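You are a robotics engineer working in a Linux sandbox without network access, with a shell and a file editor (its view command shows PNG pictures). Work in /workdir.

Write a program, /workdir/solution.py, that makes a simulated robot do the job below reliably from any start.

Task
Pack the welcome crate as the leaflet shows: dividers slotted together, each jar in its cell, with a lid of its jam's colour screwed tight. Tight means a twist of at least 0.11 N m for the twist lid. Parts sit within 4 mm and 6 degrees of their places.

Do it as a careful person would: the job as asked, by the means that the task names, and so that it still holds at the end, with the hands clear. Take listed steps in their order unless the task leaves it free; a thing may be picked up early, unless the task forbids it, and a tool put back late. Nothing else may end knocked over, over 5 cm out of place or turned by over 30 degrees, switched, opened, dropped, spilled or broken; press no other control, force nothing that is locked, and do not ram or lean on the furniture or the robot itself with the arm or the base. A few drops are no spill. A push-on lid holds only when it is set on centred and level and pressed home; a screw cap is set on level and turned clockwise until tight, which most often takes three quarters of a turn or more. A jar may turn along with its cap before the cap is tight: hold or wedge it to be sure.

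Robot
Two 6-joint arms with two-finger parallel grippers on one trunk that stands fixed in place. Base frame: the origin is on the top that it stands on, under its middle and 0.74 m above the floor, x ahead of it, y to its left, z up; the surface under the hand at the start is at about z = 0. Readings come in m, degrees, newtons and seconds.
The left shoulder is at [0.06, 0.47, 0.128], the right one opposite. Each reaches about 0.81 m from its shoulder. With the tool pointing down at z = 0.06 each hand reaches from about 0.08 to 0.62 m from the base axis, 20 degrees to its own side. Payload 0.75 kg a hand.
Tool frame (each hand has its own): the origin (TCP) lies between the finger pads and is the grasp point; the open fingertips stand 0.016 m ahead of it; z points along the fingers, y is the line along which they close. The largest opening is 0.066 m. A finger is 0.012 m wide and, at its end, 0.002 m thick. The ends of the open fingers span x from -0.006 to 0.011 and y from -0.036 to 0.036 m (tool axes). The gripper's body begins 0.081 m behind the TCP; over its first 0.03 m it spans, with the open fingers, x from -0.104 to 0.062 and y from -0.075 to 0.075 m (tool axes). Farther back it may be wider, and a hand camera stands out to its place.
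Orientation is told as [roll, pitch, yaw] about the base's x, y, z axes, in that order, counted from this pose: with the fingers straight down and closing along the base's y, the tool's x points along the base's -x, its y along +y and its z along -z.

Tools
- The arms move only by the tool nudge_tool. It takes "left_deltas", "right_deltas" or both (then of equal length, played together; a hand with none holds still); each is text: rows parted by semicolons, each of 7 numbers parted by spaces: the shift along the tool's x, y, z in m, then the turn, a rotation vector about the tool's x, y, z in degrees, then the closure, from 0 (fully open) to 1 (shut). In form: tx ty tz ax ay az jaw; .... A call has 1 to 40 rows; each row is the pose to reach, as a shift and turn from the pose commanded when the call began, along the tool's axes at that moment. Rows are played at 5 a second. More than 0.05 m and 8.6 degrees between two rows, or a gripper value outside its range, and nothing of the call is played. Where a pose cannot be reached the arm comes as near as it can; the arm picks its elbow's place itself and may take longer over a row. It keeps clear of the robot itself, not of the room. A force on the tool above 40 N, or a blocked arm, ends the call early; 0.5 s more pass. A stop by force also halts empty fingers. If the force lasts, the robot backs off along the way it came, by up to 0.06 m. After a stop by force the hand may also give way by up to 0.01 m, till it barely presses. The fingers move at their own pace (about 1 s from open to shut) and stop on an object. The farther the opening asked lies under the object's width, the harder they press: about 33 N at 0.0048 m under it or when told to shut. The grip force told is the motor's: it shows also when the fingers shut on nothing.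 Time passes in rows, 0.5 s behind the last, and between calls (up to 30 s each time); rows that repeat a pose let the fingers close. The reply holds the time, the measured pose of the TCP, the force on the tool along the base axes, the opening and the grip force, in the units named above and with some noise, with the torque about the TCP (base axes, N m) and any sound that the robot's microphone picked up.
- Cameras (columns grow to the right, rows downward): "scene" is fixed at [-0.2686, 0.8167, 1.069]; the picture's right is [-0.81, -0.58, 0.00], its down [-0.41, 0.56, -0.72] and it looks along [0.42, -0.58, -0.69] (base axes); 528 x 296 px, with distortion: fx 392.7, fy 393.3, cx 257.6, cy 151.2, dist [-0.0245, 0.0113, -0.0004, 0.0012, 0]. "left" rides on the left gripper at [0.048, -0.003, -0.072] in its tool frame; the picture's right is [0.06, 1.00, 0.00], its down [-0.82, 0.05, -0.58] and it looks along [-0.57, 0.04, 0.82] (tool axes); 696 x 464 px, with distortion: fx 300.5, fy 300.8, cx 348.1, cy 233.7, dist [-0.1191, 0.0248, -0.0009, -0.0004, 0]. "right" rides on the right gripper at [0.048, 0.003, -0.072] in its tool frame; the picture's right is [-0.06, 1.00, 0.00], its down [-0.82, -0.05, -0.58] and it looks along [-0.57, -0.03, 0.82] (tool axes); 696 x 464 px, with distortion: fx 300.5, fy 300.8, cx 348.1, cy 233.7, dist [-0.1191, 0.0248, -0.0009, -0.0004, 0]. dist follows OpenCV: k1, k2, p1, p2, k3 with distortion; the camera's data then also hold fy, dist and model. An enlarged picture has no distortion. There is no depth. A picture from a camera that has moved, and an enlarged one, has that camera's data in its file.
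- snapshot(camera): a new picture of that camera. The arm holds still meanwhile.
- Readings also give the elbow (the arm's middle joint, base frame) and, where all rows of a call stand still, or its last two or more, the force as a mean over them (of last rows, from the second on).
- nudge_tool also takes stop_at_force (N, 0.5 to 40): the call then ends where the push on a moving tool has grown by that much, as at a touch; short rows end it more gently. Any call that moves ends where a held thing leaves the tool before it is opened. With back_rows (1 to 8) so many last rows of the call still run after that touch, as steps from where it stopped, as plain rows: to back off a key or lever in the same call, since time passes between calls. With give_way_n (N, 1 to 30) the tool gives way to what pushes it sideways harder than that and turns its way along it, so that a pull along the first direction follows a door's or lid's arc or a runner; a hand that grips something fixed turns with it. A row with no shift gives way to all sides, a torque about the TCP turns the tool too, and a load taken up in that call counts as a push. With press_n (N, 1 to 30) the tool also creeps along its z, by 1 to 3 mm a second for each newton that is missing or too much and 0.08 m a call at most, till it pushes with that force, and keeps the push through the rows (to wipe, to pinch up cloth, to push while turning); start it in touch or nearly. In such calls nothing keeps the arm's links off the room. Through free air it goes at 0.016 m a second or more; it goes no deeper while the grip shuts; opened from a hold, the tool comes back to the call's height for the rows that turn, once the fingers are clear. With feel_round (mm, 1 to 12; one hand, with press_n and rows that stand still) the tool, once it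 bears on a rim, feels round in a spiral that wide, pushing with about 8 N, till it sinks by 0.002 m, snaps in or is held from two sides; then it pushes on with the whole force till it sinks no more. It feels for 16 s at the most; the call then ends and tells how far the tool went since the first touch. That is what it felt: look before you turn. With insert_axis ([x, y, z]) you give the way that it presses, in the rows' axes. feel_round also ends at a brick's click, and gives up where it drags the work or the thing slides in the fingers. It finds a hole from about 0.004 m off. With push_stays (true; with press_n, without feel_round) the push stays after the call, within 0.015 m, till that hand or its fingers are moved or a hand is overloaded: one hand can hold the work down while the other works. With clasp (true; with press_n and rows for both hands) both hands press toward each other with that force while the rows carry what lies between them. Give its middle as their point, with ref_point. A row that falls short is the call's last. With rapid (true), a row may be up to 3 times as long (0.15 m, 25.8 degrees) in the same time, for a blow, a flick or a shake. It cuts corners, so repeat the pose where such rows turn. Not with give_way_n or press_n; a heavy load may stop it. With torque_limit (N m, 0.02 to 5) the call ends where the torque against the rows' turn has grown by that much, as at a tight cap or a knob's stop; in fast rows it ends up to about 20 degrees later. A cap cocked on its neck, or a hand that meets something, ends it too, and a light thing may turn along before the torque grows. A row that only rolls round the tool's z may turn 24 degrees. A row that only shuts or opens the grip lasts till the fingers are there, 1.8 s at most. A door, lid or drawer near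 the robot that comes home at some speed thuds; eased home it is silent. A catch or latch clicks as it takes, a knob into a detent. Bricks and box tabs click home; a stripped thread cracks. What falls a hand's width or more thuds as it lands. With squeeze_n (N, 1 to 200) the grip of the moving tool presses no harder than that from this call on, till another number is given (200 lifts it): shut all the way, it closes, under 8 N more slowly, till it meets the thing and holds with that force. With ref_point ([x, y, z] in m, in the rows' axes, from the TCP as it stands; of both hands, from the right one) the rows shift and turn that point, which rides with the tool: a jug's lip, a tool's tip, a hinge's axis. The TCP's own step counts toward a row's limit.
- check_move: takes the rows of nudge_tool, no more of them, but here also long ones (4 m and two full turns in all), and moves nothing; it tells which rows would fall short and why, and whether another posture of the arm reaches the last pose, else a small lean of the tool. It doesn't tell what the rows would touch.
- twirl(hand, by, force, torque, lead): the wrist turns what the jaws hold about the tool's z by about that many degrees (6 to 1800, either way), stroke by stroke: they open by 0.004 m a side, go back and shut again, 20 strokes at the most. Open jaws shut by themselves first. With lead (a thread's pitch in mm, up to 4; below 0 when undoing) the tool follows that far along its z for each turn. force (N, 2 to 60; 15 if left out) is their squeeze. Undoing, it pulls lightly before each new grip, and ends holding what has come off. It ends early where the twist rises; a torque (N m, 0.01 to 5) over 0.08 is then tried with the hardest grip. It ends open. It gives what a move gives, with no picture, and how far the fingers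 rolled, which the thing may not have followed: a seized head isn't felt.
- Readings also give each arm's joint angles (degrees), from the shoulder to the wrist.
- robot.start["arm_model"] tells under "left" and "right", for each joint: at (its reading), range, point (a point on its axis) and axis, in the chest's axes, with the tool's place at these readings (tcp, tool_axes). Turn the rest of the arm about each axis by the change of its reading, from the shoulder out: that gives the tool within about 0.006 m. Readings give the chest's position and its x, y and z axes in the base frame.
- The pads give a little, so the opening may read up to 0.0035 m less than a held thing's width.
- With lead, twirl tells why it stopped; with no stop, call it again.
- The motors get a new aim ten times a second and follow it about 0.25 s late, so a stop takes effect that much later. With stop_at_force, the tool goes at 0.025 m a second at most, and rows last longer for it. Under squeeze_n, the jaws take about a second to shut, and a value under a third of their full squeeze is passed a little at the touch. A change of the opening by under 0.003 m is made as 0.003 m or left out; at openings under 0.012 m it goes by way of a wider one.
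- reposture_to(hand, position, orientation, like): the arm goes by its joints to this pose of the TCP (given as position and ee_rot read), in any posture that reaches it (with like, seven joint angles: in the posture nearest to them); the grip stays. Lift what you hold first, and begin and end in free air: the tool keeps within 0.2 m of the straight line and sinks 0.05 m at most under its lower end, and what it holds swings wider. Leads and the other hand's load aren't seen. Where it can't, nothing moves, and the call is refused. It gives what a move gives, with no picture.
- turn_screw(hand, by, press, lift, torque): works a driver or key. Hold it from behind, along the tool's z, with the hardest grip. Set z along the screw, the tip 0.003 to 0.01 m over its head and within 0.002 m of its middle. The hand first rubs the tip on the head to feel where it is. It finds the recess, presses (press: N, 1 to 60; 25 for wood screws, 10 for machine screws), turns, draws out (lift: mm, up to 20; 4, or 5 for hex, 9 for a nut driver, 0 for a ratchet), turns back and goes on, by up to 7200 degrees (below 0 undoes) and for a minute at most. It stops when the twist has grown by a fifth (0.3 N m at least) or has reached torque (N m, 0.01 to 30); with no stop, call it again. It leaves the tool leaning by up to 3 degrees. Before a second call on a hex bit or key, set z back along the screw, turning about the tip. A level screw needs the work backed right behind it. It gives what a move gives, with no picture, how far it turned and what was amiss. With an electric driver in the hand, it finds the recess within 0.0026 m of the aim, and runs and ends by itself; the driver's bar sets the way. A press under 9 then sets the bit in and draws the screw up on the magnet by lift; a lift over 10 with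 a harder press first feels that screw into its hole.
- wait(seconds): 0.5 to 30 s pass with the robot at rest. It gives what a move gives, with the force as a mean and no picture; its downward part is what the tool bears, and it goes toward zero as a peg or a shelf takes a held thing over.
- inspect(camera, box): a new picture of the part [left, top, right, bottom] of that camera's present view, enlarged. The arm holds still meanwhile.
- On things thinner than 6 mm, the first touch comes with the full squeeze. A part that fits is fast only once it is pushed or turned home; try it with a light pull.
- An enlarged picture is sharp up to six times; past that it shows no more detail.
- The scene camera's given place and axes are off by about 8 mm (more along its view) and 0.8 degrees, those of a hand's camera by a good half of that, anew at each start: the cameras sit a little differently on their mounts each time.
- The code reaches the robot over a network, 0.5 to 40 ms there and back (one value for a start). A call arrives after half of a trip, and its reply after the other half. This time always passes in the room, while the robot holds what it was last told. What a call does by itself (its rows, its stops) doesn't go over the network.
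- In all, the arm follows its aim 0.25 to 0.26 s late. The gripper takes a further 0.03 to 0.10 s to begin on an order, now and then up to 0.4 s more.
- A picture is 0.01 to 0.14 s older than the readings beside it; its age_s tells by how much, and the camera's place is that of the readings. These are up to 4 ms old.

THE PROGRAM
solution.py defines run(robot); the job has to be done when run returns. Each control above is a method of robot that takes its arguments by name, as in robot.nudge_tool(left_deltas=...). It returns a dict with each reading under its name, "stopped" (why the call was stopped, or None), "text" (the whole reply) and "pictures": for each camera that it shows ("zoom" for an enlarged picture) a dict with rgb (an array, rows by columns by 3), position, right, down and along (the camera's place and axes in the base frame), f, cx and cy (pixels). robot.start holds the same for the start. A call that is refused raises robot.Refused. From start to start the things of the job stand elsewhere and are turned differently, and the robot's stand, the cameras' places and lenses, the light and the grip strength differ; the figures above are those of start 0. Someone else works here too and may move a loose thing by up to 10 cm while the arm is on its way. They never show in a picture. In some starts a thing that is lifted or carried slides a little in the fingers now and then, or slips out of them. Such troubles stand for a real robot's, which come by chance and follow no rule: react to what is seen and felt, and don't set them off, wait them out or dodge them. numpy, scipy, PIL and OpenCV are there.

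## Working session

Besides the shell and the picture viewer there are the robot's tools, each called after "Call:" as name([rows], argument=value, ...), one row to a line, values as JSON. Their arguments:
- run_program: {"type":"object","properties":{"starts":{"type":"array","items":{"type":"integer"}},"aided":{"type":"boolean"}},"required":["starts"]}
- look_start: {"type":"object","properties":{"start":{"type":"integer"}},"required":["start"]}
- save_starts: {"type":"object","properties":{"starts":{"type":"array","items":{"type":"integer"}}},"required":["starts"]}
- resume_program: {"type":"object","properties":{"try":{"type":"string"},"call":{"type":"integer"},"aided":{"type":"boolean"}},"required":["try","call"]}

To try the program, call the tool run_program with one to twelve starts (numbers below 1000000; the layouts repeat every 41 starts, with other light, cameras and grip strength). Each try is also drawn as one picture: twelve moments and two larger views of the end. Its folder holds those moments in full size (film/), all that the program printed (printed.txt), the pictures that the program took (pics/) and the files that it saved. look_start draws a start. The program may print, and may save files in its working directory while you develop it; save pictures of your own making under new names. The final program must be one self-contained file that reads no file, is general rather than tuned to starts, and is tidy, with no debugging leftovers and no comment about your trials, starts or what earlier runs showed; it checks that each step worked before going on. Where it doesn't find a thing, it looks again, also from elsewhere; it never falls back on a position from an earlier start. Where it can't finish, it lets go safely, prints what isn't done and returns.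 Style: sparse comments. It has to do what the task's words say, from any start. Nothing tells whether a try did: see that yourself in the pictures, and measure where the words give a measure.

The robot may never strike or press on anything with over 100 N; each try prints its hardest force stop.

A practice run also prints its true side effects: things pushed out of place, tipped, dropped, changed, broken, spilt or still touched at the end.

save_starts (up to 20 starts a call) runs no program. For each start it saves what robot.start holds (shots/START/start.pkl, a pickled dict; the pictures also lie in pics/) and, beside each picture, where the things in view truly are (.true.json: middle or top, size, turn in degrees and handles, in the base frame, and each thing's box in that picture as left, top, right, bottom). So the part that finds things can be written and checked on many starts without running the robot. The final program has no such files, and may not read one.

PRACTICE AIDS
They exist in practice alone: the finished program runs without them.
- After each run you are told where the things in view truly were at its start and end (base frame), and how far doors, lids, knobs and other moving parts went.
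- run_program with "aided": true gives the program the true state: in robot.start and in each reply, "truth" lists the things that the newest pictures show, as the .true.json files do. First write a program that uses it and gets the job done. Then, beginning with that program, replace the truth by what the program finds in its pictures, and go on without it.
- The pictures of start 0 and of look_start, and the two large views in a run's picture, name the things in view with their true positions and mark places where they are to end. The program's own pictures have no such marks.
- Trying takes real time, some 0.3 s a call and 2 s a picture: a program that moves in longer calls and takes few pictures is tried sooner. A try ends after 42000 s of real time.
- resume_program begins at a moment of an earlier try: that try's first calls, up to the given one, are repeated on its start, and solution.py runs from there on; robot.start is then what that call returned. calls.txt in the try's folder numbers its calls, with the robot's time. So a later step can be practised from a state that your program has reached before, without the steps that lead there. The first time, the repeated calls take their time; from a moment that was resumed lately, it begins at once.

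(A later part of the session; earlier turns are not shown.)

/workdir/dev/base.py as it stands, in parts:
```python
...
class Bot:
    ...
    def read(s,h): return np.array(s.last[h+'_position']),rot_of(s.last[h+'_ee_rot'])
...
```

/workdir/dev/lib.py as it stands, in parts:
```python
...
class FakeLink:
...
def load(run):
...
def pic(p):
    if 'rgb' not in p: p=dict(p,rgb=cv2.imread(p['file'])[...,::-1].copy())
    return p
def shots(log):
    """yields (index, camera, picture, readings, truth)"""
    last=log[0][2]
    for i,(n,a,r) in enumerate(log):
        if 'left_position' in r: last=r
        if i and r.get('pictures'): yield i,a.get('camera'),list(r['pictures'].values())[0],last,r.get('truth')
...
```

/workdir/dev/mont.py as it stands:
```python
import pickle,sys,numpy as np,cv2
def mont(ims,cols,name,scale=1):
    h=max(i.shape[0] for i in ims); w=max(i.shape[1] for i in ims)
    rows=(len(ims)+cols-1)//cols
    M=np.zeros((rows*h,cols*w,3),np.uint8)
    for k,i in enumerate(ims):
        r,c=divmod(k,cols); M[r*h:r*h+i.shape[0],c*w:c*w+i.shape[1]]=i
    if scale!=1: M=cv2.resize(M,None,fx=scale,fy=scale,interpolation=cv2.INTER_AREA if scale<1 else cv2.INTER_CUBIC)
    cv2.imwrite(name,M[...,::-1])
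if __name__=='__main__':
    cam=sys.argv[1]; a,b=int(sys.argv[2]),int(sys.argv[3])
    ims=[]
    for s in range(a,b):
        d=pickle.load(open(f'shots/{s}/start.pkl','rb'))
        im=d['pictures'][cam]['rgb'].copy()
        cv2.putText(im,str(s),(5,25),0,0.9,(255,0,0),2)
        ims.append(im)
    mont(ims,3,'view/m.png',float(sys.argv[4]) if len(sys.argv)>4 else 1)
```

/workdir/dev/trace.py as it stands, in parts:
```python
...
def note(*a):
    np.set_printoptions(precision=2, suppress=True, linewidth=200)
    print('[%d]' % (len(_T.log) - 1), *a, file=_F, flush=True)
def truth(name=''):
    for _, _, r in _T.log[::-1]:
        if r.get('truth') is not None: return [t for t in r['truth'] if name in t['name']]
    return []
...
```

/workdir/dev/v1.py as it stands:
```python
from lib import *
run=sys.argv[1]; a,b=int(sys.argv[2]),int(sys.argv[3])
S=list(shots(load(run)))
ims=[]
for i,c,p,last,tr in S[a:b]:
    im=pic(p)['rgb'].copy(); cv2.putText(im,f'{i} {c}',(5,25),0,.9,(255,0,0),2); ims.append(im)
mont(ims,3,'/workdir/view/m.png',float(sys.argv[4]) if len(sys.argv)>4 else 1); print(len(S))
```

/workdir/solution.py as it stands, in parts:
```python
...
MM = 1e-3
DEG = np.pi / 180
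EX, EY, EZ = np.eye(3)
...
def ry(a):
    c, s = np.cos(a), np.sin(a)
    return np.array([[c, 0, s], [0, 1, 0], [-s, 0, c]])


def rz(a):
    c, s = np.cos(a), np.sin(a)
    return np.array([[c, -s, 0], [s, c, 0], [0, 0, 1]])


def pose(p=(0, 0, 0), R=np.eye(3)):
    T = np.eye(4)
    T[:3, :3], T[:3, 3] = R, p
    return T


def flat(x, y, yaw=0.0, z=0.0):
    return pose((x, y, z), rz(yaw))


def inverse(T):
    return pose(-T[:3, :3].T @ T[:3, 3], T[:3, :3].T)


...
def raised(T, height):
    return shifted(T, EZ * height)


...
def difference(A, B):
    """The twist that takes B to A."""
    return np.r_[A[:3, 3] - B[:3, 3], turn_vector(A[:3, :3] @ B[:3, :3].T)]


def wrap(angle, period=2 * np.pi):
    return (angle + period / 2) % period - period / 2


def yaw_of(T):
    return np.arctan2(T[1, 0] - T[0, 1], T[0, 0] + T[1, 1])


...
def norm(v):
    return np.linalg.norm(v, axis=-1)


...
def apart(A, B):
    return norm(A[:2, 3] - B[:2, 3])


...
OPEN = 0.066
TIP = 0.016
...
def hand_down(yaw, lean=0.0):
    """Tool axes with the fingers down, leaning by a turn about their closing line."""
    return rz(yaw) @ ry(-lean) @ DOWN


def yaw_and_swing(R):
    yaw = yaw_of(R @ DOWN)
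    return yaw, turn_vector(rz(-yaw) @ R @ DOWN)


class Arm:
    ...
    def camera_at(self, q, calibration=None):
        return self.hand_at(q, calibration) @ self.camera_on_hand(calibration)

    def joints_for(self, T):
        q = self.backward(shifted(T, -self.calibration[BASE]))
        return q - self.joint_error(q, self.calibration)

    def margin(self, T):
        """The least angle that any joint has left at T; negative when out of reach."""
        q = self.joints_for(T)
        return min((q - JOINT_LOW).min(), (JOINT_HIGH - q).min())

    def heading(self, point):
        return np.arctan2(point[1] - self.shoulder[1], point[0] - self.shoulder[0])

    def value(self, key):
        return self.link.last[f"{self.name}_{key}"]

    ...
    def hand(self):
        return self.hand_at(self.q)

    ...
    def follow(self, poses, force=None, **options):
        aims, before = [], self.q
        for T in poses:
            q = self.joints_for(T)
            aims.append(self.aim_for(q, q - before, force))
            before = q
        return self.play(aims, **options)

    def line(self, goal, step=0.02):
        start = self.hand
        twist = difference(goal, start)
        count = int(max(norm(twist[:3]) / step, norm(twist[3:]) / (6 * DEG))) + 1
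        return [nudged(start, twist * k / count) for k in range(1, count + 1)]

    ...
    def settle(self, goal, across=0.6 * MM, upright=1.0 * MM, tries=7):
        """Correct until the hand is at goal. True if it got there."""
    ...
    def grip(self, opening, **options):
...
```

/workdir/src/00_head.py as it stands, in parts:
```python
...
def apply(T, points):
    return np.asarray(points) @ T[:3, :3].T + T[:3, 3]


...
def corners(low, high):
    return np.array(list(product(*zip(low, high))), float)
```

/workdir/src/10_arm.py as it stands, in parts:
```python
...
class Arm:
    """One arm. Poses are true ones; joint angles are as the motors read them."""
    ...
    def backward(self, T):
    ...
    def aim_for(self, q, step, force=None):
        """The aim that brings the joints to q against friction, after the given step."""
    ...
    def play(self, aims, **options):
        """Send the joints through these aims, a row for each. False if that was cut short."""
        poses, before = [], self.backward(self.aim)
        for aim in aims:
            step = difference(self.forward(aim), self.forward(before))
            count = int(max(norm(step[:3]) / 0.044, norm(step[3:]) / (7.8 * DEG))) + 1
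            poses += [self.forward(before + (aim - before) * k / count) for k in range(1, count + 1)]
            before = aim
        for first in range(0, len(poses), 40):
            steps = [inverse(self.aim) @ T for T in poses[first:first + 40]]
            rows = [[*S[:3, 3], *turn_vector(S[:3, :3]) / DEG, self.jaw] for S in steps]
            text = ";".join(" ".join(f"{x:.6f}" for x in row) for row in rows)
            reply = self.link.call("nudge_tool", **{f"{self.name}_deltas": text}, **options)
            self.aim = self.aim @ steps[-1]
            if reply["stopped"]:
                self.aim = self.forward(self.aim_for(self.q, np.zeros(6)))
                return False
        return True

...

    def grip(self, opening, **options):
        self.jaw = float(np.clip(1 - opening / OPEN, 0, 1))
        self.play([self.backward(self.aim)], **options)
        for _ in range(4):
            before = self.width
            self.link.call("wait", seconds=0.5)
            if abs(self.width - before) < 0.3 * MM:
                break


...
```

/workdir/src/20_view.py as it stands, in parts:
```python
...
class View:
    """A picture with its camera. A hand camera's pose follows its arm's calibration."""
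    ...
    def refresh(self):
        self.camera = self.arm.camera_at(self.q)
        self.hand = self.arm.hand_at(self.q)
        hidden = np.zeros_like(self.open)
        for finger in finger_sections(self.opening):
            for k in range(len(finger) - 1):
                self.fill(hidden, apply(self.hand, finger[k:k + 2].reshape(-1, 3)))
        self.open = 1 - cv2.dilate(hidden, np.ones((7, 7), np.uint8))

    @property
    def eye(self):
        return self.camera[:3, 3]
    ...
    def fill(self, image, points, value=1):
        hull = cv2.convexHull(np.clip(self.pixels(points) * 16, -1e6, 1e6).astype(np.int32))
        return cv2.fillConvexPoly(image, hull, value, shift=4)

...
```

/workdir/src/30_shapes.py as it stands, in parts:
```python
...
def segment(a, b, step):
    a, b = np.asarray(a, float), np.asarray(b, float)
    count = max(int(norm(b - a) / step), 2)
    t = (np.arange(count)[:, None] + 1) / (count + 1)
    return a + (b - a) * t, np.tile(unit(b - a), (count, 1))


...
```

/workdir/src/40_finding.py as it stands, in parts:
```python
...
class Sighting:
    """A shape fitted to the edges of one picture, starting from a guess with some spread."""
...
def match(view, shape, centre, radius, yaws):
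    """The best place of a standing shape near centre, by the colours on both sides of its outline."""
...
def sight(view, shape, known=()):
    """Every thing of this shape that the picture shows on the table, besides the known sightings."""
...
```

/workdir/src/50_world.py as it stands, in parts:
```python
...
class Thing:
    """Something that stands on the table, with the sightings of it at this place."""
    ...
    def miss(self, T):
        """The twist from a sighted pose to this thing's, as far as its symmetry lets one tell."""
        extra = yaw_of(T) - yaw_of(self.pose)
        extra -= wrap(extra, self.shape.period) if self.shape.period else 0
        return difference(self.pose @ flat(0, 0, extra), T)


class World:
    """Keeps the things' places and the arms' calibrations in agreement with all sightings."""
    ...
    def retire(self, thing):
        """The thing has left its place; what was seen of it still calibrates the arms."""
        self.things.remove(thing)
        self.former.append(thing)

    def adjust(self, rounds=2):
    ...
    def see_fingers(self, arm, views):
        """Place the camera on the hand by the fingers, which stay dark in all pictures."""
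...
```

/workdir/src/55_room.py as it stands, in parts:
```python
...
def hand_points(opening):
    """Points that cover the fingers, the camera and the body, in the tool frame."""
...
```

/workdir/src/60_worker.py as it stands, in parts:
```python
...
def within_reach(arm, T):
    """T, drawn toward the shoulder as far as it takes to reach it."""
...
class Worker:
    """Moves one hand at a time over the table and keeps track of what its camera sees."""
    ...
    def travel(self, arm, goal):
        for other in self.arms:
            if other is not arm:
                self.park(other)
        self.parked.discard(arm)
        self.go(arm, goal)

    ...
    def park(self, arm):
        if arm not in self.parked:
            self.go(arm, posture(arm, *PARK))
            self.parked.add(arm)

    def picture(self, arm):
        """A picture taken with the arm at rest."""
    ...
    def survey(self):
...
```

```bash
cd /workdir && cat > dev/build.py <<'E'
import sys,glob,re
def text(): return ''.join(open(f).read() for f in sorted(glob.glob('/workdir/src/*.py')))
if __name__=='__main__':
    t=text()
    if len(sys.argv)==1: t=''.join(l for l in t.splitlines(True) if not l.rstrip().endswith('#D'))
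    open('/workdir/solution.py','w').write(t+''.join('\n\n'+open('/workdir/dev/'+f).read() for f in sys.argv[1:]))
E
cat > dev/e7.py <<'E'
GRIP=np.array([.002,0,.012]); CLOSE=np.array([8*MM,8*MM,1*MM,.2*DEG,.2*DEG,4*DEG])
def grasp_pose(point,yaw,lean=0):
    R=hand_down(yaw,lean); return pose(point-R@GRIP,R)
def st(a,tag=''): note(tag,'hand',a.hand[:3,3]*1e3,'w %.1f'%(a.width*1e3),'gf',a.value('grip_force'),'F',np.array(a.value('force')),'T',np.array(a.value('ft_torque')),a.link.last.get('stopped'),a.link.last.get('sound'))
def locate(w,a,t):
    v=w.picture(a); best=None
    score,T=match(v,t.shape,t.place,.015,[yaw_of(t.pose)])
    s=Sighting(v,t.shape,T,CLOSE,4*MM)
    if s.agrees<.6:
        F=[s for s in sight(v,t.shape) if apart(s.pose,t.pose)<.13]
        note('lost',score,s.agrees,len(F))
        if not F: return t.pose
        s=Sighting(v,t.shape,flat(*F[0].pose[:2,3],yaw_of(F[0].pose)),CLOSE,4*MM)
    m=t.miss(s.pose); note('locate',t.kind,'%.2f %.2f %.2f'%(score,s.agrees,s.seen),m[:3]*1e3,m[3:]/DEG)
    if norm(m[:2])>.003 or abs(m[5])>1.5*DEG:
        old=Thing(t.shape,t.pose); old.sightings,t.sightings=t.sightings,[]; w.world.former.append(old); t.pose=flat(*s.pose[:2,3],yaw_of(t.pose)-m[5])
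    t.sightings.append(s); w.world.adjust(1)
    T=v.arm.camera_at(v.q)@s.relative
    return flat(*T[:2,3],yaw_of(t.pose)-t.miss(T)[5])
def choose(w,cands,opening,ignore):
    P=hand_points(opening); best=None
    for a,T,extra in cands:
        m=min(a.margin(T),a.margin(raised(T,.06)))
        if m<DEG: continue
        g=w.gap([T,raised(T,.03)],P,ignore); sc=min(g,.012)*1e3+min(m/DEG,30)/10-abs(a.joints_for(T)[5])
        if best is None or sc>best[0]: best=sc,a,T,extra,g
    note('choose',best[1].name,best[0],best[4]); return best[1:4]
def approach(w,a,t,local,up,opening):
    T=t.pose
    a.jaw=1-opening/OPEN
    for k in range(4):
        w.travel(a,raised(T@local,up)); N=locate(w,a,t); d=apart(N,T); T=N
        if d<.004: break
    return T
def descend(a,G):
    a.follow(line(a.hand,raised(G,.025))); a.settle(raised(G,.025),upright=.002); a.follow(line(a.hand,G,.008)); ok=a.settle(G,tries=4); st(a,f'down {ok} {difference(G,a.hand)[:3]*1e3}')
def divider(w,slot,target):
    rack=w.world.of('rack')[0]; crate=w.world.of('crate')[0]; a=w.arms[1]
    D=flat(0,slot*RACK_PITCH,0,WALL); C=[]
    for off in([0] if slot==1 else [-.021,.021]):
        for flip in(0,np.pi):
            G=grasp_pose(np.array([off,0,.022]),flip); C.append((a,rack.pose@D@G,G))
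    a,T,G=choose(w,C,.026,[rack])
    R=approach(w,a,rack,D@G,.085,.026); descend(a,R@D@G); w.picture(a)
    a.grip(0,squeeze_n=20); st(a,'gripped'); G=inverse(R@D)@a.hand; w.picture(a)
    a.follow(line(a.hand,raised(a.hand,.06),.01)); del rack.shape.holds[slot]; w.picture(a); st(a,'lifted')
    a,T,L=choose(w,[(a,crate.pose@target@flat(0,0,f)@G,target@flat(0,0,f)@G) for f in(0,np.pi)],.01,[crate])
    K=approach(w,a,crate,L,.075,0); P=K@L
    a.follow(line(a.hand,raised(P,.044))); a.settle(raised(P,.044),upright=.002); w.picture(a); st(a,f'above {difference(P,a.hand)[:3]*1e3}')
    for z in(.034,.028,.02,.01,0,-.004):
        a.follow([raised(P,z)]); st(a,f'z {z} {difference(P,a.hand)[:3]*1e3}')
    w.picture(a); a.grip(.026); a.follow(line(a.hand,raised(P,.085),.015)); locate(w,a,crate)
    note([(t['name'],t['centre'],t['yaw'],t['tilt']) for t in truth('div')+truth('crate')])
def pick_round(w,t,z,opening,squeeze):
    a,T,_=choose(w,[(a,grasp_pose(t.place+EZ*z,y),0) for a in w.arms for y in np.arange(0,360,15)*DEG],opening,[t])
    L=inverse(t.pose)@T; R=approach(w,a,t,L,.06,OPEN); a.jaw=1-opening/OPEN; descend(a,R@L); w.picture(a)
    a.grip(0,squeeze_n=squeeze); st(a,'gripped'); G=inverse(R)@a.hand; w.picture(a)
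    a.load=1.8*(t.kind=='jar'); a.follow(line(a.hand,raised(a.hand,.06),.01)); v=w.picture(a); st(a,'lifted'); w.world.retire(t)
    s=Sighting(v,t.shape,a.hand@inverse(G),np.array([4*MM]*3+[5*DEG]*3),4*MM); d=difference(s.pose,a.hand@inverse(G)); note('in hand',s.agrees,d[:3]*1e3,d[3:]/DEG,s.doubt*[1e3,1e3,1e3,57,57,57])
    return a,G
def jar(w,t,cell):
    crate=w.world.of('crate')[0]; a,G=pick_round(w,t,.061,.060,30)
    a,T,L=choose(w,[(a,crate.pose@flat(*cell,y,WALL)@G,flat(*cell,y,WALL)@G) for y in np.arange(0,360,15)*DEG],.052,[crate])
    K=approach(w,a,crate,L,.07,0); P=K@L
    a.follow(line(a.hand,raised(P,.046))); a.settle(raised(P,.046),upright=.002); w.picture(a); st(a,f'above {difference(P,a.hand)[:3]*1e3}')
    for z in(.034,.02,.01,0,-.004):
        a.follow([raised(P,z)]); st(a,f'z {z} {difference(P,a.hand)[:3]*1e3}')
    w.picture(a); a.load=0; a.grip(.054); a.follow(line(a.hand,raised(P,.06),.015)); locate(w,a,crate)
    note([(t['name'],t['centre'],t['yaw'],t['tilt']) for t in truth('jar')+truth('crate') if t['centre'][2]>.034 or 'cra' in t['name']])
def run(robot):
    w=Worker(robot); w.survey(); note([(t.kind,t.colour[:3],len(t.sightings)) for t in w.world.things])
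    divider(w,1,flat(0,0,0,WALL)); divider(w,0,flat(.031,0,np.pi/2,WALL)); divider(w,-1,flat(-.031,0,np.pi/2,WALL))
    w.world.retire(w.world.of('rack')[0])
    for t,cell in zip(w.world.of('jar','gooseberry'),[(0,.031),(0,-.031)]): jar(w,t,cell)
    for a in w.arms: w.park(a)
E
python dev/build.py e7.py trace.py && python -c "import ast;ast.parse(open('solution.py').read())"
```

```text
(no output)
```

Call:
run_program(starts=[0,17], aided=true)

```text
start 0: the program crashed; ended at 167 s after 125 calls; force stops 0; side effects: none; picture: runs/011_start0/film.png
truly, at the start (base frame, m): welcome crate middle [0.311, -0.047, 0.023], turned -90.0 degrees; long divider middle [0.475, -0.341, 0.027], turned -120.0 degrees; short divider middle [0.44, -0.321, 0.027], turned -120.0 degrees; short divider middle [0.406, -0.301, 0.027], turned -120.0 degrees; small damson jam jar middle [0.429, 0.14, 0.033], turned -2.0 degrees; small damson jam jar middle [0.064, 0.159, 0.033], turned -18.0 degrees; small gooseberry jam jar middle [0.293, 0.218, 0.033], turned -13.0 degrees; small gooseberry jam jar middle [0.365, 0.404, 0.033], turned -49.0 degrees; small marmalade jar middle [0.456, 0.273, 0.033], turned 74.0 degrees; small marmalade jar middle [0.146, 0.279, 0.033], turned -87.0 degrees; twist lid middle [0.269, -0.264, 0.006], turned -151.0 degrees; twist lid middle [0.086, -0.319, 0.006], turned -24.0 degrees; twist lid middle [0.184, -0.332, 0.006], turned 131.0 degrees; twist lid middle [0.275, -0.407, 0.006], turned -84.0 degrees; twist lid middle [0.111, -0.03, 0.006], turned 168.0 degrees; twist lid middle [0.335, -0.484, 0.006], turned -179.0 degrees
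truly, at the end (base frame, m): welcome crate middle [0.311, -0.047, 0.023], turned -90.0 degrees; long divider middle [0.312, -0.013, 0.049], turned -90.0 degrees; short divider middle [0.451, -0.301, 0.027], turned -121.0 degrees; short divider middle [0.406, -0.301, 0.027], turned -120.0 degrees; small damson jam jar middle [0.429, 0.14, 0.033], turned -2.0 degrees; small damson jam jar middle [0.064, 0.159, 0.033], turned -18.0 degrees; small gooseberry jam jar middle [0.293, 0.218, 0.033], turned -13.0 degrees; small gooseberry jam jar middle [0.365, 0.404, 0.033], turned -49.0 degrees; small marmalade jar middle [0.456, 0.273, 0.033], turned 74.0 degrees; small marmalade jar middle [0.146, 0.279, 0.033], turned -87.0 degrees; twist lid middle [0.269, -0.264, 0.006], turned -151.0 degrees; twist lid middle [0.086, -0.319, 0.006], turned -24.0 degrees; twist lid middle [0.184, -0.332, 0.006], turned 131.0 degrees; twist lid middle [0.275, -0.407, 0.006], turned -84.0 degrees; twist lid middle [0.111, -0.03, 0.006], turned 168.0 degrees; twist lid middle [0.335, -0.484, 0.006], turned -179.0 degrees
Traceback (most recent call last):
  File "solution.py", line 1209, in run
    try: _inner(_T)
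         ~~~~~~^^^^
  File "solution.py", line 1177, in run
    divider(w,1,flat(0,0,0,WALL)); divider(w,0,flat(.031,0,np.pi/2,WALL)); divider(w,-1,flat(-.031,0,np.pi/2,WALL))
                                   ~~~~~~~^^^^^^^^^^^^^^^^^^^^^^^^^^^^^^^
  File "solution.py", line 1152, in divider
    a,T,L=choose(w,[(a,crate.pose@target@flat(0,0,f)@G,target@flat(0,0,f)@G) for f in(0,np.pi)],.01,[crate])
          ~~~~~~^^^^^^^^^^^^^^^^^^^^^^^^^^^^^^^^^^^^^^^^^^^^^^^^^^^^^^^^^^^^^^^^^^^^^^^^^^^^^^^^^^^^^^^^^^^^
  File "solution.py", line 1132, in choose
    note('choose',best[1].name,best[0],best[4]); return best[1:4]
                  ~~~~^^^
TypeError: 'NoneType' object is not subscriptable

start 17: the program crashed; ended at 187 s after 143 calls; force stops 0; side effects: jam short is still touched; picture: runs/011_start17/film.png
truly, at the start (base frame, m): welcome crate middle [0.274, -0.009, 0.023], turned 84.0 degrees; long divider middle [0.467, -0.348, 0.027], turned -51.0 degrees; short divider middle [0.436, -0.373, 0.027], turned -51.0 degrees; short divider middle [0.405, -0.398, 0.027], turned -51.0 degrees; small damson jam jar middle [0.115, -0.035, 0.033], turned 171.0 degrees; small damson jam jar middle [0.127, 0.047, 0.033], turned 165.0 degrees; small gooseberry jam jar middle [0.45, 0.195, 0.033], turned 19.0 degrees; small gooseberry jam jar middle [0.429, 0.316, 0.033], turned -154.0 degrees; small marmalade jar middle [0.313, 0.321, 0.033], turned -87.0 degrees; small marmalade jar middle [0.174, 0.305, 0.033], turned -174.0 degrees; twist lid middle [0.329, -0.255, 0.006], turned -160.0 degrees; twist lid middle [0.686, -0.328, 0.006], turned 63.0 degrees; twist lid middle [0.124, -0.346, 0.006], turned -5.0 degrees; twist lid middle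 [0.361, -0.509, 0.006], turned 61.0 degrees; twist lid middle [0.411, -0.139, 0.006], turned 76.0 degrees; twist lid middle [0.422, -0.21, 0.006], turned -84.0 degrees
truly, at the end (base frame, m): welcome crate middle [0.266, -0.004, 0.023], turned 83.0 degrees; long divider middle [0.263, -0.004, 0.046], turned 85.0 degrees; short divider middle [0.265, 0.024, 0.079], turned -1.0 degrees; short divider middle [0.403, -0.399, 0.027], turned -52.0 degrees; small damson jam jar middle [0.115, -0.035, 0.033], turned 171.0 degrees; small damson jam jar middle [0.127, 0.047, 0.033], turned 165.0 degrees; small gooseberry jam jar middle [0.45, 0.195, 0.033], turned 19.0 degrees; small gooseberry jam jar middle [0.429, 0.316, 0.033], turned -154.0 degrees; small marmalade jar middle [0.313, 0.321, 0.033], turned -87.0 degrees; small marmalade jar middle [0.174, 0.305, 0.033], turned -174.0 degrees; twist lid middle [0.329, -0.255, 0.006], turned -160.0 degrees; twist lid middle [0.124, -0.346, 0.006], turned -5.0 degrees; twist lid middle [0.361, -0.509, 0.006], turned 61.0 degrees; twist lid middle [0.422, -0.21, 0.006], turned -84.0 degrees; welcome crate leaflet middle [0.619, -0.027, 0.133], turned -94.0 degrees; divider stand middle [0.435, -0.374, 0.01], turned -52.0 degrees
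Traceback (most recent call last):
  File "solution.py", line 1209, in run
    try: _inner(_T)
         ~~~~~~^^^^
  File "solution.py", line 1177, in run
    divider(w,1,flat(0,0,0,WALL)); divider(w,0,flat(.031,0,np.pi/2,WALL)); divider(w,-1,flat(-.031,0,np.pi/2,WALL))
                                   ~~~~~~~^^^^^^^^^^^^^^^^^^^^^^^^^^^^^^^
  File "solution.py", line 1157, in divider
    w.picture(a); a.grip(.026); a.follow(line(a.hand,raised(P,.085),.015)); locate(w,a,crate)
                  ~~~~~~^^^^^^
  File "solution.py", line 327, in grip
    self.play([self.backward(self.aim)], **options)
    ~~~~~~~~~^^^^^^^^^^^^^^^^^^^^^^^^^^^^^^^^^^^^^^
  File "solution.py", line 280, in play
    reply = self.link.call("nudge_tool", **{f"{self.name}_deltas": text}, **options)
  File "solution.py", line 345, in call
    raise Trouble(f"{name} was refused: {refusal}") from None
<run_path>.Trouble: nudge_tool was refused: row 1 steps farther than a row can; nothing moved
```

```bash
cd /workdir && for s in 0 17; do grep -v '^ ' runs/011_start$s/notes.txt | cut -c1-260; done; ls runs/011_start0/pics/*.png | wc -l
```

```text
[41] [('jar', 'goo', 3), ('jar', 'mar', 2), ('crate', 'woo', 6), ('jar', 'dam', 3), ('jar', 'goo', 3), ('lid', 'mar', 4), ('jar', 'dam', 2), ('lid', 'dam', 3), ('lid', 'goo', 2), ('lid', 'goo', 3), ('lid', 'mar', 3), ('rack', 'bro', 2), ('lid', 'dam', 2)]
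[41] choose right 14.254326594749456 0.08382406954378119
[45] locate rack 0.52 0.99 0.64 [ 1.41  1.47 -1.84] [0.01 0.25 0.05]
[54] down False [ 0.62 -0.54  0.67] hand [ 478.48 -338.15   41.33] w 26.1 gf 0.1 F [ 4.4  2.2 -3.8] T [-0.19  0.25 -0.02] None None
[58] gripped hand [ 479.1  -337.98   41.15] w 5.3 gf 19.8 F [10.9  5.  -0.4] T [-0.17  0.26 -0.02] None None
[63] lifted hand [ 478.91 -338.38  101.66] w 5.3 gf 19.4 F [ 0.1  0.7 -8.4] T [ 0.15 -0.29  0.03] None None
[63] choose right 14.454659221411966 0.10858973210219376
[67] locate crate 0.26 0.98 0.34 [ -0.88 -10.02   1.86] [ 0.01 -0.    0.17]
[71] locate crate 0.27 0.98 0.34 [ -0.23 -12.57   0.96] [-0.   -0.    0.04]
[74] locate crate 0.27 0.96 0.34 [  0.11 -11.82   0.59] [ 0.02 -0.   -0.11]
[77] lost 0.2687906324863434 0.0 0
[82] above [ -0.37  -0.79 -46.41] hand [315.64  -8.03  87.56] w 5.3 gf 19.3 F [-1.7 -3.7 -6.9] T [ 0.25 -0.18  0.01] None None
[83] z 0.034 [ -0.86   0.92 -36.06] hand [316.13  -9.73  77.21] w 5.3 gf 19.5 F [2.2 2.6 7.1] T [-0.12  0.17 -0.03] None None
[84] z 0.028 [ -1.44  -0.1  -30.35] hand [316.71  -8.72  71.5 ] w 5.6 gf 19.2 F [1.  1.1 8.5] T [-0.13  0.22  0.02] None None
[85] z 0.02 [ -1.04  -0.39 -21.68] hand [316.31  -8.43  62.83] w 5.6 gf 19.8 F [1.  2.2 7.2] T [-0.16  0.02 -0.02] None None
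[86] z 0.01 [ -1.12  -0.98 -19.07] hand [316.38  -7.83  60.21] w 5.6 gf 20.6 F [ 4.5  7.5 19.7] T [-0.33  0.36 -0.11] None None
[87] z 0 [ -1.26  -2.07 -12.74] hand [316.53  -6.74  53.89] w 5.6 gf 20.1 F [ 4.4  6.8 20.3] T [-0.25  0.29 -0.05] None None
[88] z -0.004 [ -1.42  -2.58 -10.44] hand [316.68  -6.24  51.59] w 5.0 gf 18.2 F [-5.1 -9.9 15.3] T [ 0.21 -0.08  0.  ] None None
[95] locate crate 0.27 0.75 0.39 [ 0.27 14.98  0.42] [-0.02 -0.    0.01]
[95] [('long divider', [0.312, -0.013, 0.049], -90.0, 17), ('short divider', [0.44, -0.321, 0.027], -120.0, 0), ('short divider', [0.406, -0.301, 0.027], -120.0, 0), ('welcome crate', [0.311, -0.047, 0.023], -90.0, 0)]
[95] choose right 14.355020813220877 0.0636590046018507
[99] locate rack 0.50 0.81 0.57 [12.73 20.6  -1.64] [-0.05 -0.03  0.11]
[103] locate rack 0.52 0.97 0.61 [ -8.56 -14.    -1.1 ] [-0.04  0.01 -0.15]
[107] locate rack 0.49 1.00 0.60 [-10.23 -17.77  -1.58] [ 0.   -0.01  0.04]
[111] locate rack 0.50 1.00 0.58 [ 0.07  0.38 -1.71] [ 0.01 -0.02 -0.13]
[115] down True [0.09 0.47 0.81] hand [ 454.17 -300.88   41.19] w 26.1 gf 0.0 F [ 1.1 -1.5 -7.8] T [ 0.2  -0.23  0.01] None None
[120] gripped hand [ 454.66 -300.27   43.51] w 5.3 gf 20.1 F [ 0.6 -0.8 -1.3] T [ 0.14 -0.17  0.01] None None
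[125] lifted hand [ 454.89 -299.14  106.2 ] w 0.0 gf 0.0 F [-2.6 -0.3 -1.5] T [ 0.03 -0.26  0.01] None None
[125] Traceback (most recent call last):
TypeError: 'NoneType' object is not subscriptable

[43] [('jar', 'mar', 1), ('jar', 'goo', 2), ('jar', 'goo', 4), ('crate', 'woo', 7), ('jar', 'dam', 4), ('jar', 'dam', 7), ('jar', 'mar', 1), ('lid', 'goo', 3), ('lid', 'goo', 3), ('rack', 'bro', 2), ('lid', 'dam', 3), ('lid', 'mar', 3), ('lid', 'mar', 3)]
[43] choose right 13.80977056347745 0.06668319857758656
[48] locate rack 0.69 0.98 0.77 [ 0.67 -0.06 -1.45] [-0.04 -0.03  0.09]
[51] down True [0.41 0.04 0.08] hand [ 466.15 -352.67   41.92] w 26.1 gf 0.1 F [0.8 1.1 5.2] T [-0.17  0.3   0.03] None None
[55] gripped hand [ 465.65 -352.85   39.54] w 5.5 gf 19.8 F [2.  0.1 4.6] T [-0.17  0.13  0.01] None None
[60] lifted hand [ 465.09 -352.94   99.37] w 5.5 gf 19.4 F [ 1.7  0.5 -8.6] T [ 0.17 -0.32  0.01] None None
[60] choose right 14.664583388373394 0.07472587659207859
[64] locate crate 0.28 0.95 0.35 [-0.61  0.03  0.31] [-0.01  0.    0.15]
[69] above [ -0.17  -0.5  -43.14] hand [275.88  -8.17  82.67] w 5.5 gf 19.4 F [ 0.7  4.5 -7.4] T [ 0.01 -0.02 -0.01] None None
[70] z 0.034 [ -0.9   -0.43 -34.49] hand [276.61  -8.24  74.03] w 5.5 gf 19.9 F [-0.4  1.3  5.8] T [-0.26  0.04 -0.01] None None
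[71] z 0.028 [ -0.62   0.13 -27.7 ] hand [276.32  -8.8   67.24] w 5.5 gf 19.5 F [0.5 1.  6.5] T [-0.2   0.22 -0.04] None None
[72] z 0.02 [ -0.84  -0.18 -24.08] hand [276.54  -8.49  63.62] w 5.5 gf 19.7 F [ 2.6  5.3 15.9] T [-0.51  0.23  0.04] None None
[73] z 0.01 [ -0.89  -1.5  -18.52] hand [276.59  -7.18  58.06] w 5.9 gf 20.4 F [ 2.9  5.3 16.9] T [-0.42  0.31 -0.08] None None
[74] z 0 [ -0.93  -3.11 -13.76] hand [276.64  -5.57  53.3 ] w 5.5 gf 19.9 F [ 1.5  2.1 18.4] T [-0.44  0.27 -0.06] None None
[75] z -0.004 [-1.06 -3.42 -9.82] hand [276.77  -5.25  49.36] w 5.5 gf 19.2 F [ 0.8  3.6 18.4] T [-0.4   0.21 -0.08] None None
[84] locate crate 0.33 0.97 0.41 [-0.84 -1.26  0.26] [-0.01  0.03 -0.11]
[84] [('long divider', [0.275, -0.008, 0.05], 84.0, 9), ('short divider', [0.435, -0.373, 0.027], -51.0, 0), ('short divider', [0.404, -0.398, 0.027], -51.0, 0), ('welcome crate', [0.275, -0.008, 0.023], 84.0, 0), ('welcome crate leaflet', [0.619, -0.027, 0.13
[84] choose right 13.89631292774722 0.10025355350425341
[88] locate rack 0.68 0.89 0.80 [-8.36 12.33 -0.94] [-0.03 -0.03  0.1 ]
[91] locate rack 0.60 0.75 0.83 [-10.35  13.    -0.68] [-0.04 -0.03 -0.01]
[95] lost 0.5017973184585571 0.5454545454545454 0
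[98] down True [ 0.08 -0.37  0.5 ] hand [ 466.84 -418.63   41.5 ] w 26.1 gf 0.1 F [1.4 0.  5.8] T [-0.01  0.34 -0.01] None None
[103] gripped hand [ 465.84 -418.83   38.9 ] w 5.5 gf 19.8 F [-0.4 -1.   5.4] T [ 0.1   0.34 -0.03] None None
[108] lifted hand [ 466.34 -418.45   98.49] w 5.5 gf 18.8 F [ 2.2  0.9 -9.2] T [-0.06 -0.37 -0.01] None None
[108] choose right 12.952520863433353 0.08518675945952023
[111] locate crate 0.36 0.84 0.39 [-14.85   0.41   0.27] [ 0.02  0.24 -0.07]
[115] locate crate 0.38 0.91 0.48 [14.26 -1.73  0.27] [ 0.07  0.19 -0.03]
[119] locate crate 0.36 0.84 0.38 [-14.95   1.8    0.16] [0.02 0.2  0.06]
[123] locate crate 0.38 0.94 0.47 [15.13 -1.69  0.03] [ 0.06  0.19 -0.07]
[133] above [ -0.57  -1.11 -46.49] hand [300.94  19.78  85.39] w 5.5 gf 20.0 F [ -9.6 -21.8  -3.2] T [ 0.37 -0.11  0.01] None None
[134] z 0.034 [ -1.19  -0.86 -37.56] hand [301.57  19.53  76.46] w 5.5 gf 20.0 F [3.8 7.  9.6] T [-0.2   0.33  0.  ] None None
[135] z 0.028 [ -1.22  -0.99 -31.83] hand [301.6   19.66  70.73] w 5.5 gf 19.6 F [3.3 4.3 9.5] T [-0.18  0.31  0.06] None None
[136] z 0.02 [ -1.23  -1.4  -29.41] hand [301.61  20.07  68.31] w 5.5 gf 19.6 F [ 7.8 11.5 19.9] T [-0.13  0.73  0.16] None None
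[137] z 0.01 [ -1.85  -1.51 -28.36] hand [302.22  20.17  67.26] w 5.5 gf 19.9 F [ 6.5  6.8 24.8] T [-0.17  0.85  0.21] None None
[138] z 0 [ -1.6   -2.25 -16.24] hand [301.98  20.92  55.14] w 5.5 gf 19.8 F [ 4.1  6.4 20.8] T [0.   0.77 0.19] None None
[139] z -0.004 [ -4.3   -1.95 -11.52] hand [304.68  20.61  50.42] w 5.9 gf 20.5 F [-1.  -6.9 15.4] T [-0.27  0.65 -0.18] None None
[143] Traceback (most recent call last):
<run_path>.Trouble: nudge_tool was refused: row 1 steps farther than a row can; nothing moved

33
```

```bash
cd /workdir/dev && python v1.py 011_start17 12 21 0.8
```

```text
32
```

View /workdir/view/m.png

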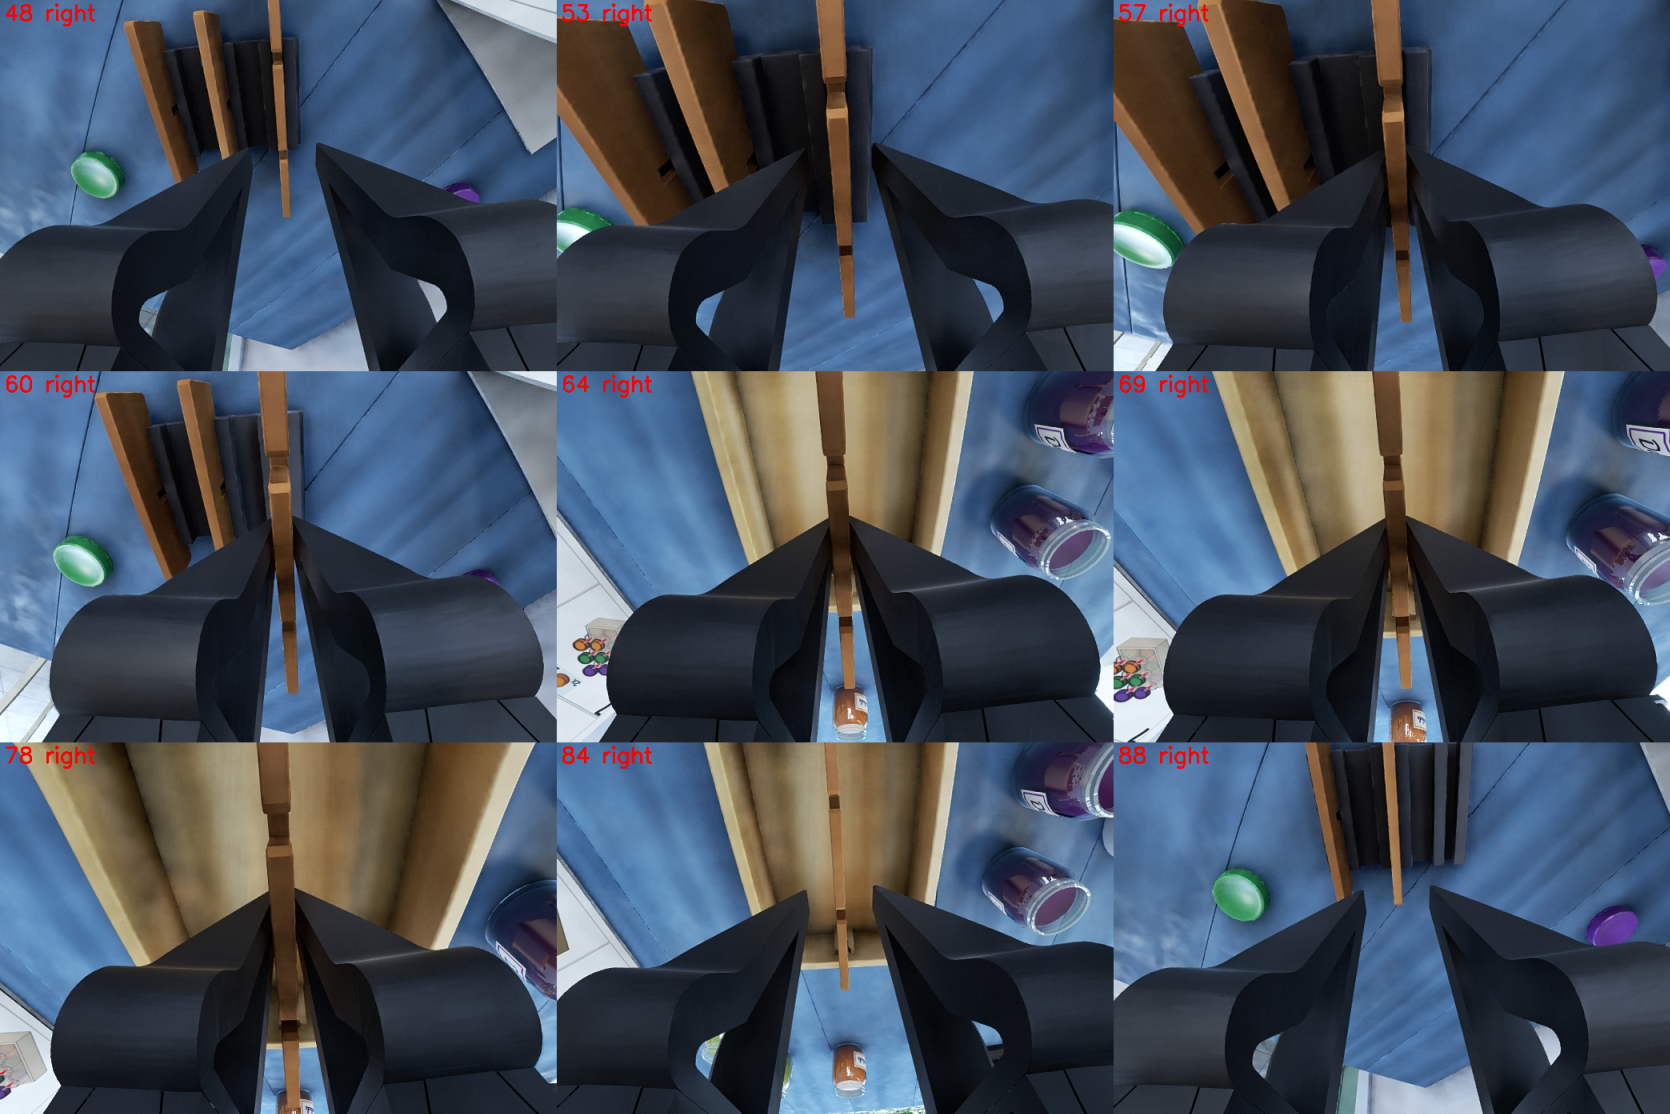

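```bash
cd /workdir
python - <<'E'
s=open('/workdir/src/10_arm.py').read()
s=s.replace("            self.aim = self.aim @ steps[-1]\n","            self.aim = poses[first + len(steps) - 1]\n")
s=s.replace('''    def grip(self, opening, **options):
        self.jaw = float(np.clip(1 - opening / OPEN, 0, 1))
        self.play([self.backward(self.aim)], **options)
''','''    def grip(self, opening, **options):
        """Open or shut the fingers, the hand resting where it is."""
        self.jaw = float(np.clip(1 - opening / OPEN, 0, 1))
        self.play([self.aim_for(self.q, np.zeros(6))] * 5, **options)
''')
open('/workdir/src/10_arm.py','w').write(s)
s=open('/workdir/src/20_view.py').read()
s=s.replace('''                self.fill(hidden, apply(self.hand, finger[k:k + 2].reshape(-1, 3)))
''','''                self.fill(hidden, apply(self.hand, finger[k:k + 2].reshape(-1, 3)))
        for side in (1, -1):
            base = corners((-0.02, self.opening / 2 + 0.012, -0.08), (0.017, self.opening / 2 + 0.056, -0.042))
            self.fill(hidden, apply(self.hand, base * [1, side, 1]))
''')
open('/workdir/src/20_view.py','w').write(s)
s=open('/workdir/src/30_shapes.py').read()
s=s.replace("    count = max(int(norm(b - a) / step), 2)","    count = max(int(norm(b - a) / step), 4)")
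open('/workdir/src/30_shapes.py','w').write(s)
E
cd dev && cat > v2.py <<'E'
from lib import *
log=load('011_start17'); link=FakeLink(log[0][2]); a=Arm(link,'right'); W=World([a]); S=list(shots(log))
W.see_fingers(a,[View(pic(p),a) for i,c,p,last,tr in S[6:12]]); W.adjust(); ims=[]
for i,c,p,last,tr in [S[k] for k in(8,12,16,19)]:
    link.last=last; v=View(pic(p),a); im=v.rgb.copy(); im[cv2.Canny(v.open*255,50,100)>0]=(255,0,0); ims.append(im)
mont(ims,2,'/workdir/view/m.png',.8)
E
python v2.py
```

```text
(no output)
```

View /workdir/view/m.png

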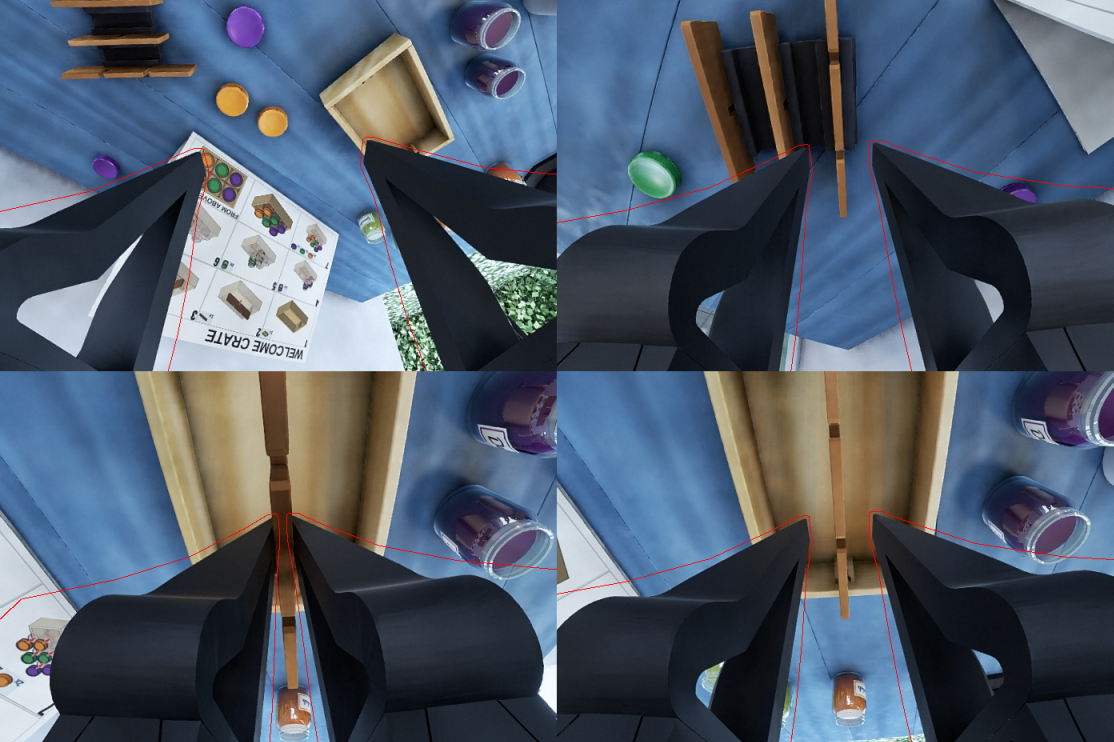

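```bash
cd /workdir && python - <<'E'
s=open('dev/e7.py').read()
s=s[:s.index('def divider(')]
s=s.replace('''    score,T=match(v,t.shape,t.place,.015,[yaw_of(t.pose)])
    s=Sighting(v,t.shape,T,CLOSE,4*MM)
    if s.agrees<.6:''','''    score=0
    s=Sighting(v,t.shape,t.pose,CLOSE,6*MM)
    if s.agrees<.7:''').replace("m[3:]/DEG)\n","m[3:]/DEG,'doubt',s.doubt[[0,1,5]]*[1e3,1e3,57])\n")
s+='''
def rel(name):
    c=truth('crate')[0]; C=flat(*c['centre'][:2],c['yaw']*DEG)
    return [(*np.round(apply(inverse(C),t['centre'])*1e3).tolist(),round(wrap((t['yaw']-c['yaw'])*DEG,np.pi)/DEG),t['tilt']) for t in truth(name) if norm(np.subtract(t['centre'],c['centre']))<.11]
def overview(w,a,crate):
    h=a.heading(crate.place); y=yaw_of(crate.pose)+np.pi/2; y=h+wrap(y-h,np.pi)
    w.travel(a,within_reach(a,pose(crate.place+rz(y)@[-.025,0,.2],hand_down(y)))); return locate(w,a,crate)
'''
open('dev/x0.py','w').write(s)
E
cat > dev/e8.py <<'E'
def run(robot):
    w=Worker(robot); w.survey(); rng=np.random.default_rng(1)
    rack=w.world.of('rack')[0]; crate=w.world.of('crate')[0]; a=w.arms[1]; overview(w,a,crate)
    D=flat(0,RACK_PITCH,0,WALL); C=[]
    for flip in(0,np.pi):
        G=grasp_pose(np.array([0,0,.018]),flip); C.append((a,rack.pose@D@G,G))
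    a,T,G=choose(w,C,.026,[rack]); R=approach(w,a,rack,D@G,.085,.026); descend(a,R@D@G)
    a.grip(0); G=inverse(R@D)@a.hand; a.follow(line(a.hand,raised(a.hand,.06),.01)); del rack.shape.holds[1]
    for trial,(mode,e) in enumerate([('A',(0,0,0)),('B',(0,0,0)),('A',(2,1.2,0)),('B',(2,1.2,0)),('A',(-2,0,1)),('B',(-2,0,1)),('A',(0,-2,0)),('B',(0,-2,0))]):
        a,T,F=choose(w,[(a,crate.pose@flat(0,0,f,WALL)@G,flat(0,0,f)) for f in(0,np.pi)],.01,[crate])
        K=approach(w,a,crate,F@flat(0,0,0,WALL)@G,.075,0)@F; KE=K@flat(e[0]*MM,e[1]*MM,e[2]*DEG)
        def at(x,zl,zh): return KE@pose((x*MM,0,(zl+zh)/2*MM),ry(np.arcsin((zh-zl)*MM/LONG)))@G
        a.follow(line(a.hand,at(-4.5,52,70))); a.settle(at(-4.5,52,70)); o=[]
        seq=[(-4.5,41,59),(3,41,59),(3,41,50),(3,40,40)]+([(3,32,32),(3,24,24),(3,16,16),(3,7,7)] if mode=='A' else [])
        for p in seq:
            a.follow([at(*p)]); o.append(np.round(K[:3,:3].T@difference(a.hand,at(*p))[:3]*1e3,1).tolist()+[round(a.value('force')[2])])
        note(mode,e,o,rel('long'))
        a.grip(.011); note('   loose',rel('long')); a.grip(.026); overview(w,a,crate); r=rel('long'); note('   RESULT',mode,e,r)
        if not r or r[0][2]>29:
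            a.jaw=1; K=crate.pose
            for x in(.07,-.07,.07):
                P=K@grasp_pose(np.array([x,0,.05]),yaw_of(F)+yaw_and_swing(G[:3,:3])[0]+0); P=min((P,P@flat(0,0,np.pi)),key=lambda T:abs(a.joints_for(T)[5]))
                w.travel(a,raised(P,.045)); a.settle(raised(P,.045),upright=.003); a.follow(line(a.hand,raised(P,-.003),.006),force=-EZ*5); st(a,f'press {(a.hand[2,3]-TIP)*1e3:.1f} {rel("long")}')
                a.follow(line(a.hand,raised(P,.045)))
            a.grip(.026); overview(w,a,crate); r=rel('long')
            if not r or r[0][2]>29: break
        a,T,L=choose(w,[(a,crate.pose@grasp_pose(np.array([0,0,.026]),f),grasp_pose(np.array([0,0,.026]),f)) for f in(0,np.pi)],.026,[crate])
        K=crate.pose; w.travel(a,raised(K@L,.06)); descend(a,K@L); a.grip(0); G=inverse(K@flat(0,0,0,WALL))@a.hand; a.follow(line(a.hand,raised(a.hand,.07),.008)); note('   out',rel('long'))
E
python dev/build.py x0.py e8.py trace.py && python -c "import ast;ast.parse(open('solution.py').read())"
```

```text
(no output)
```

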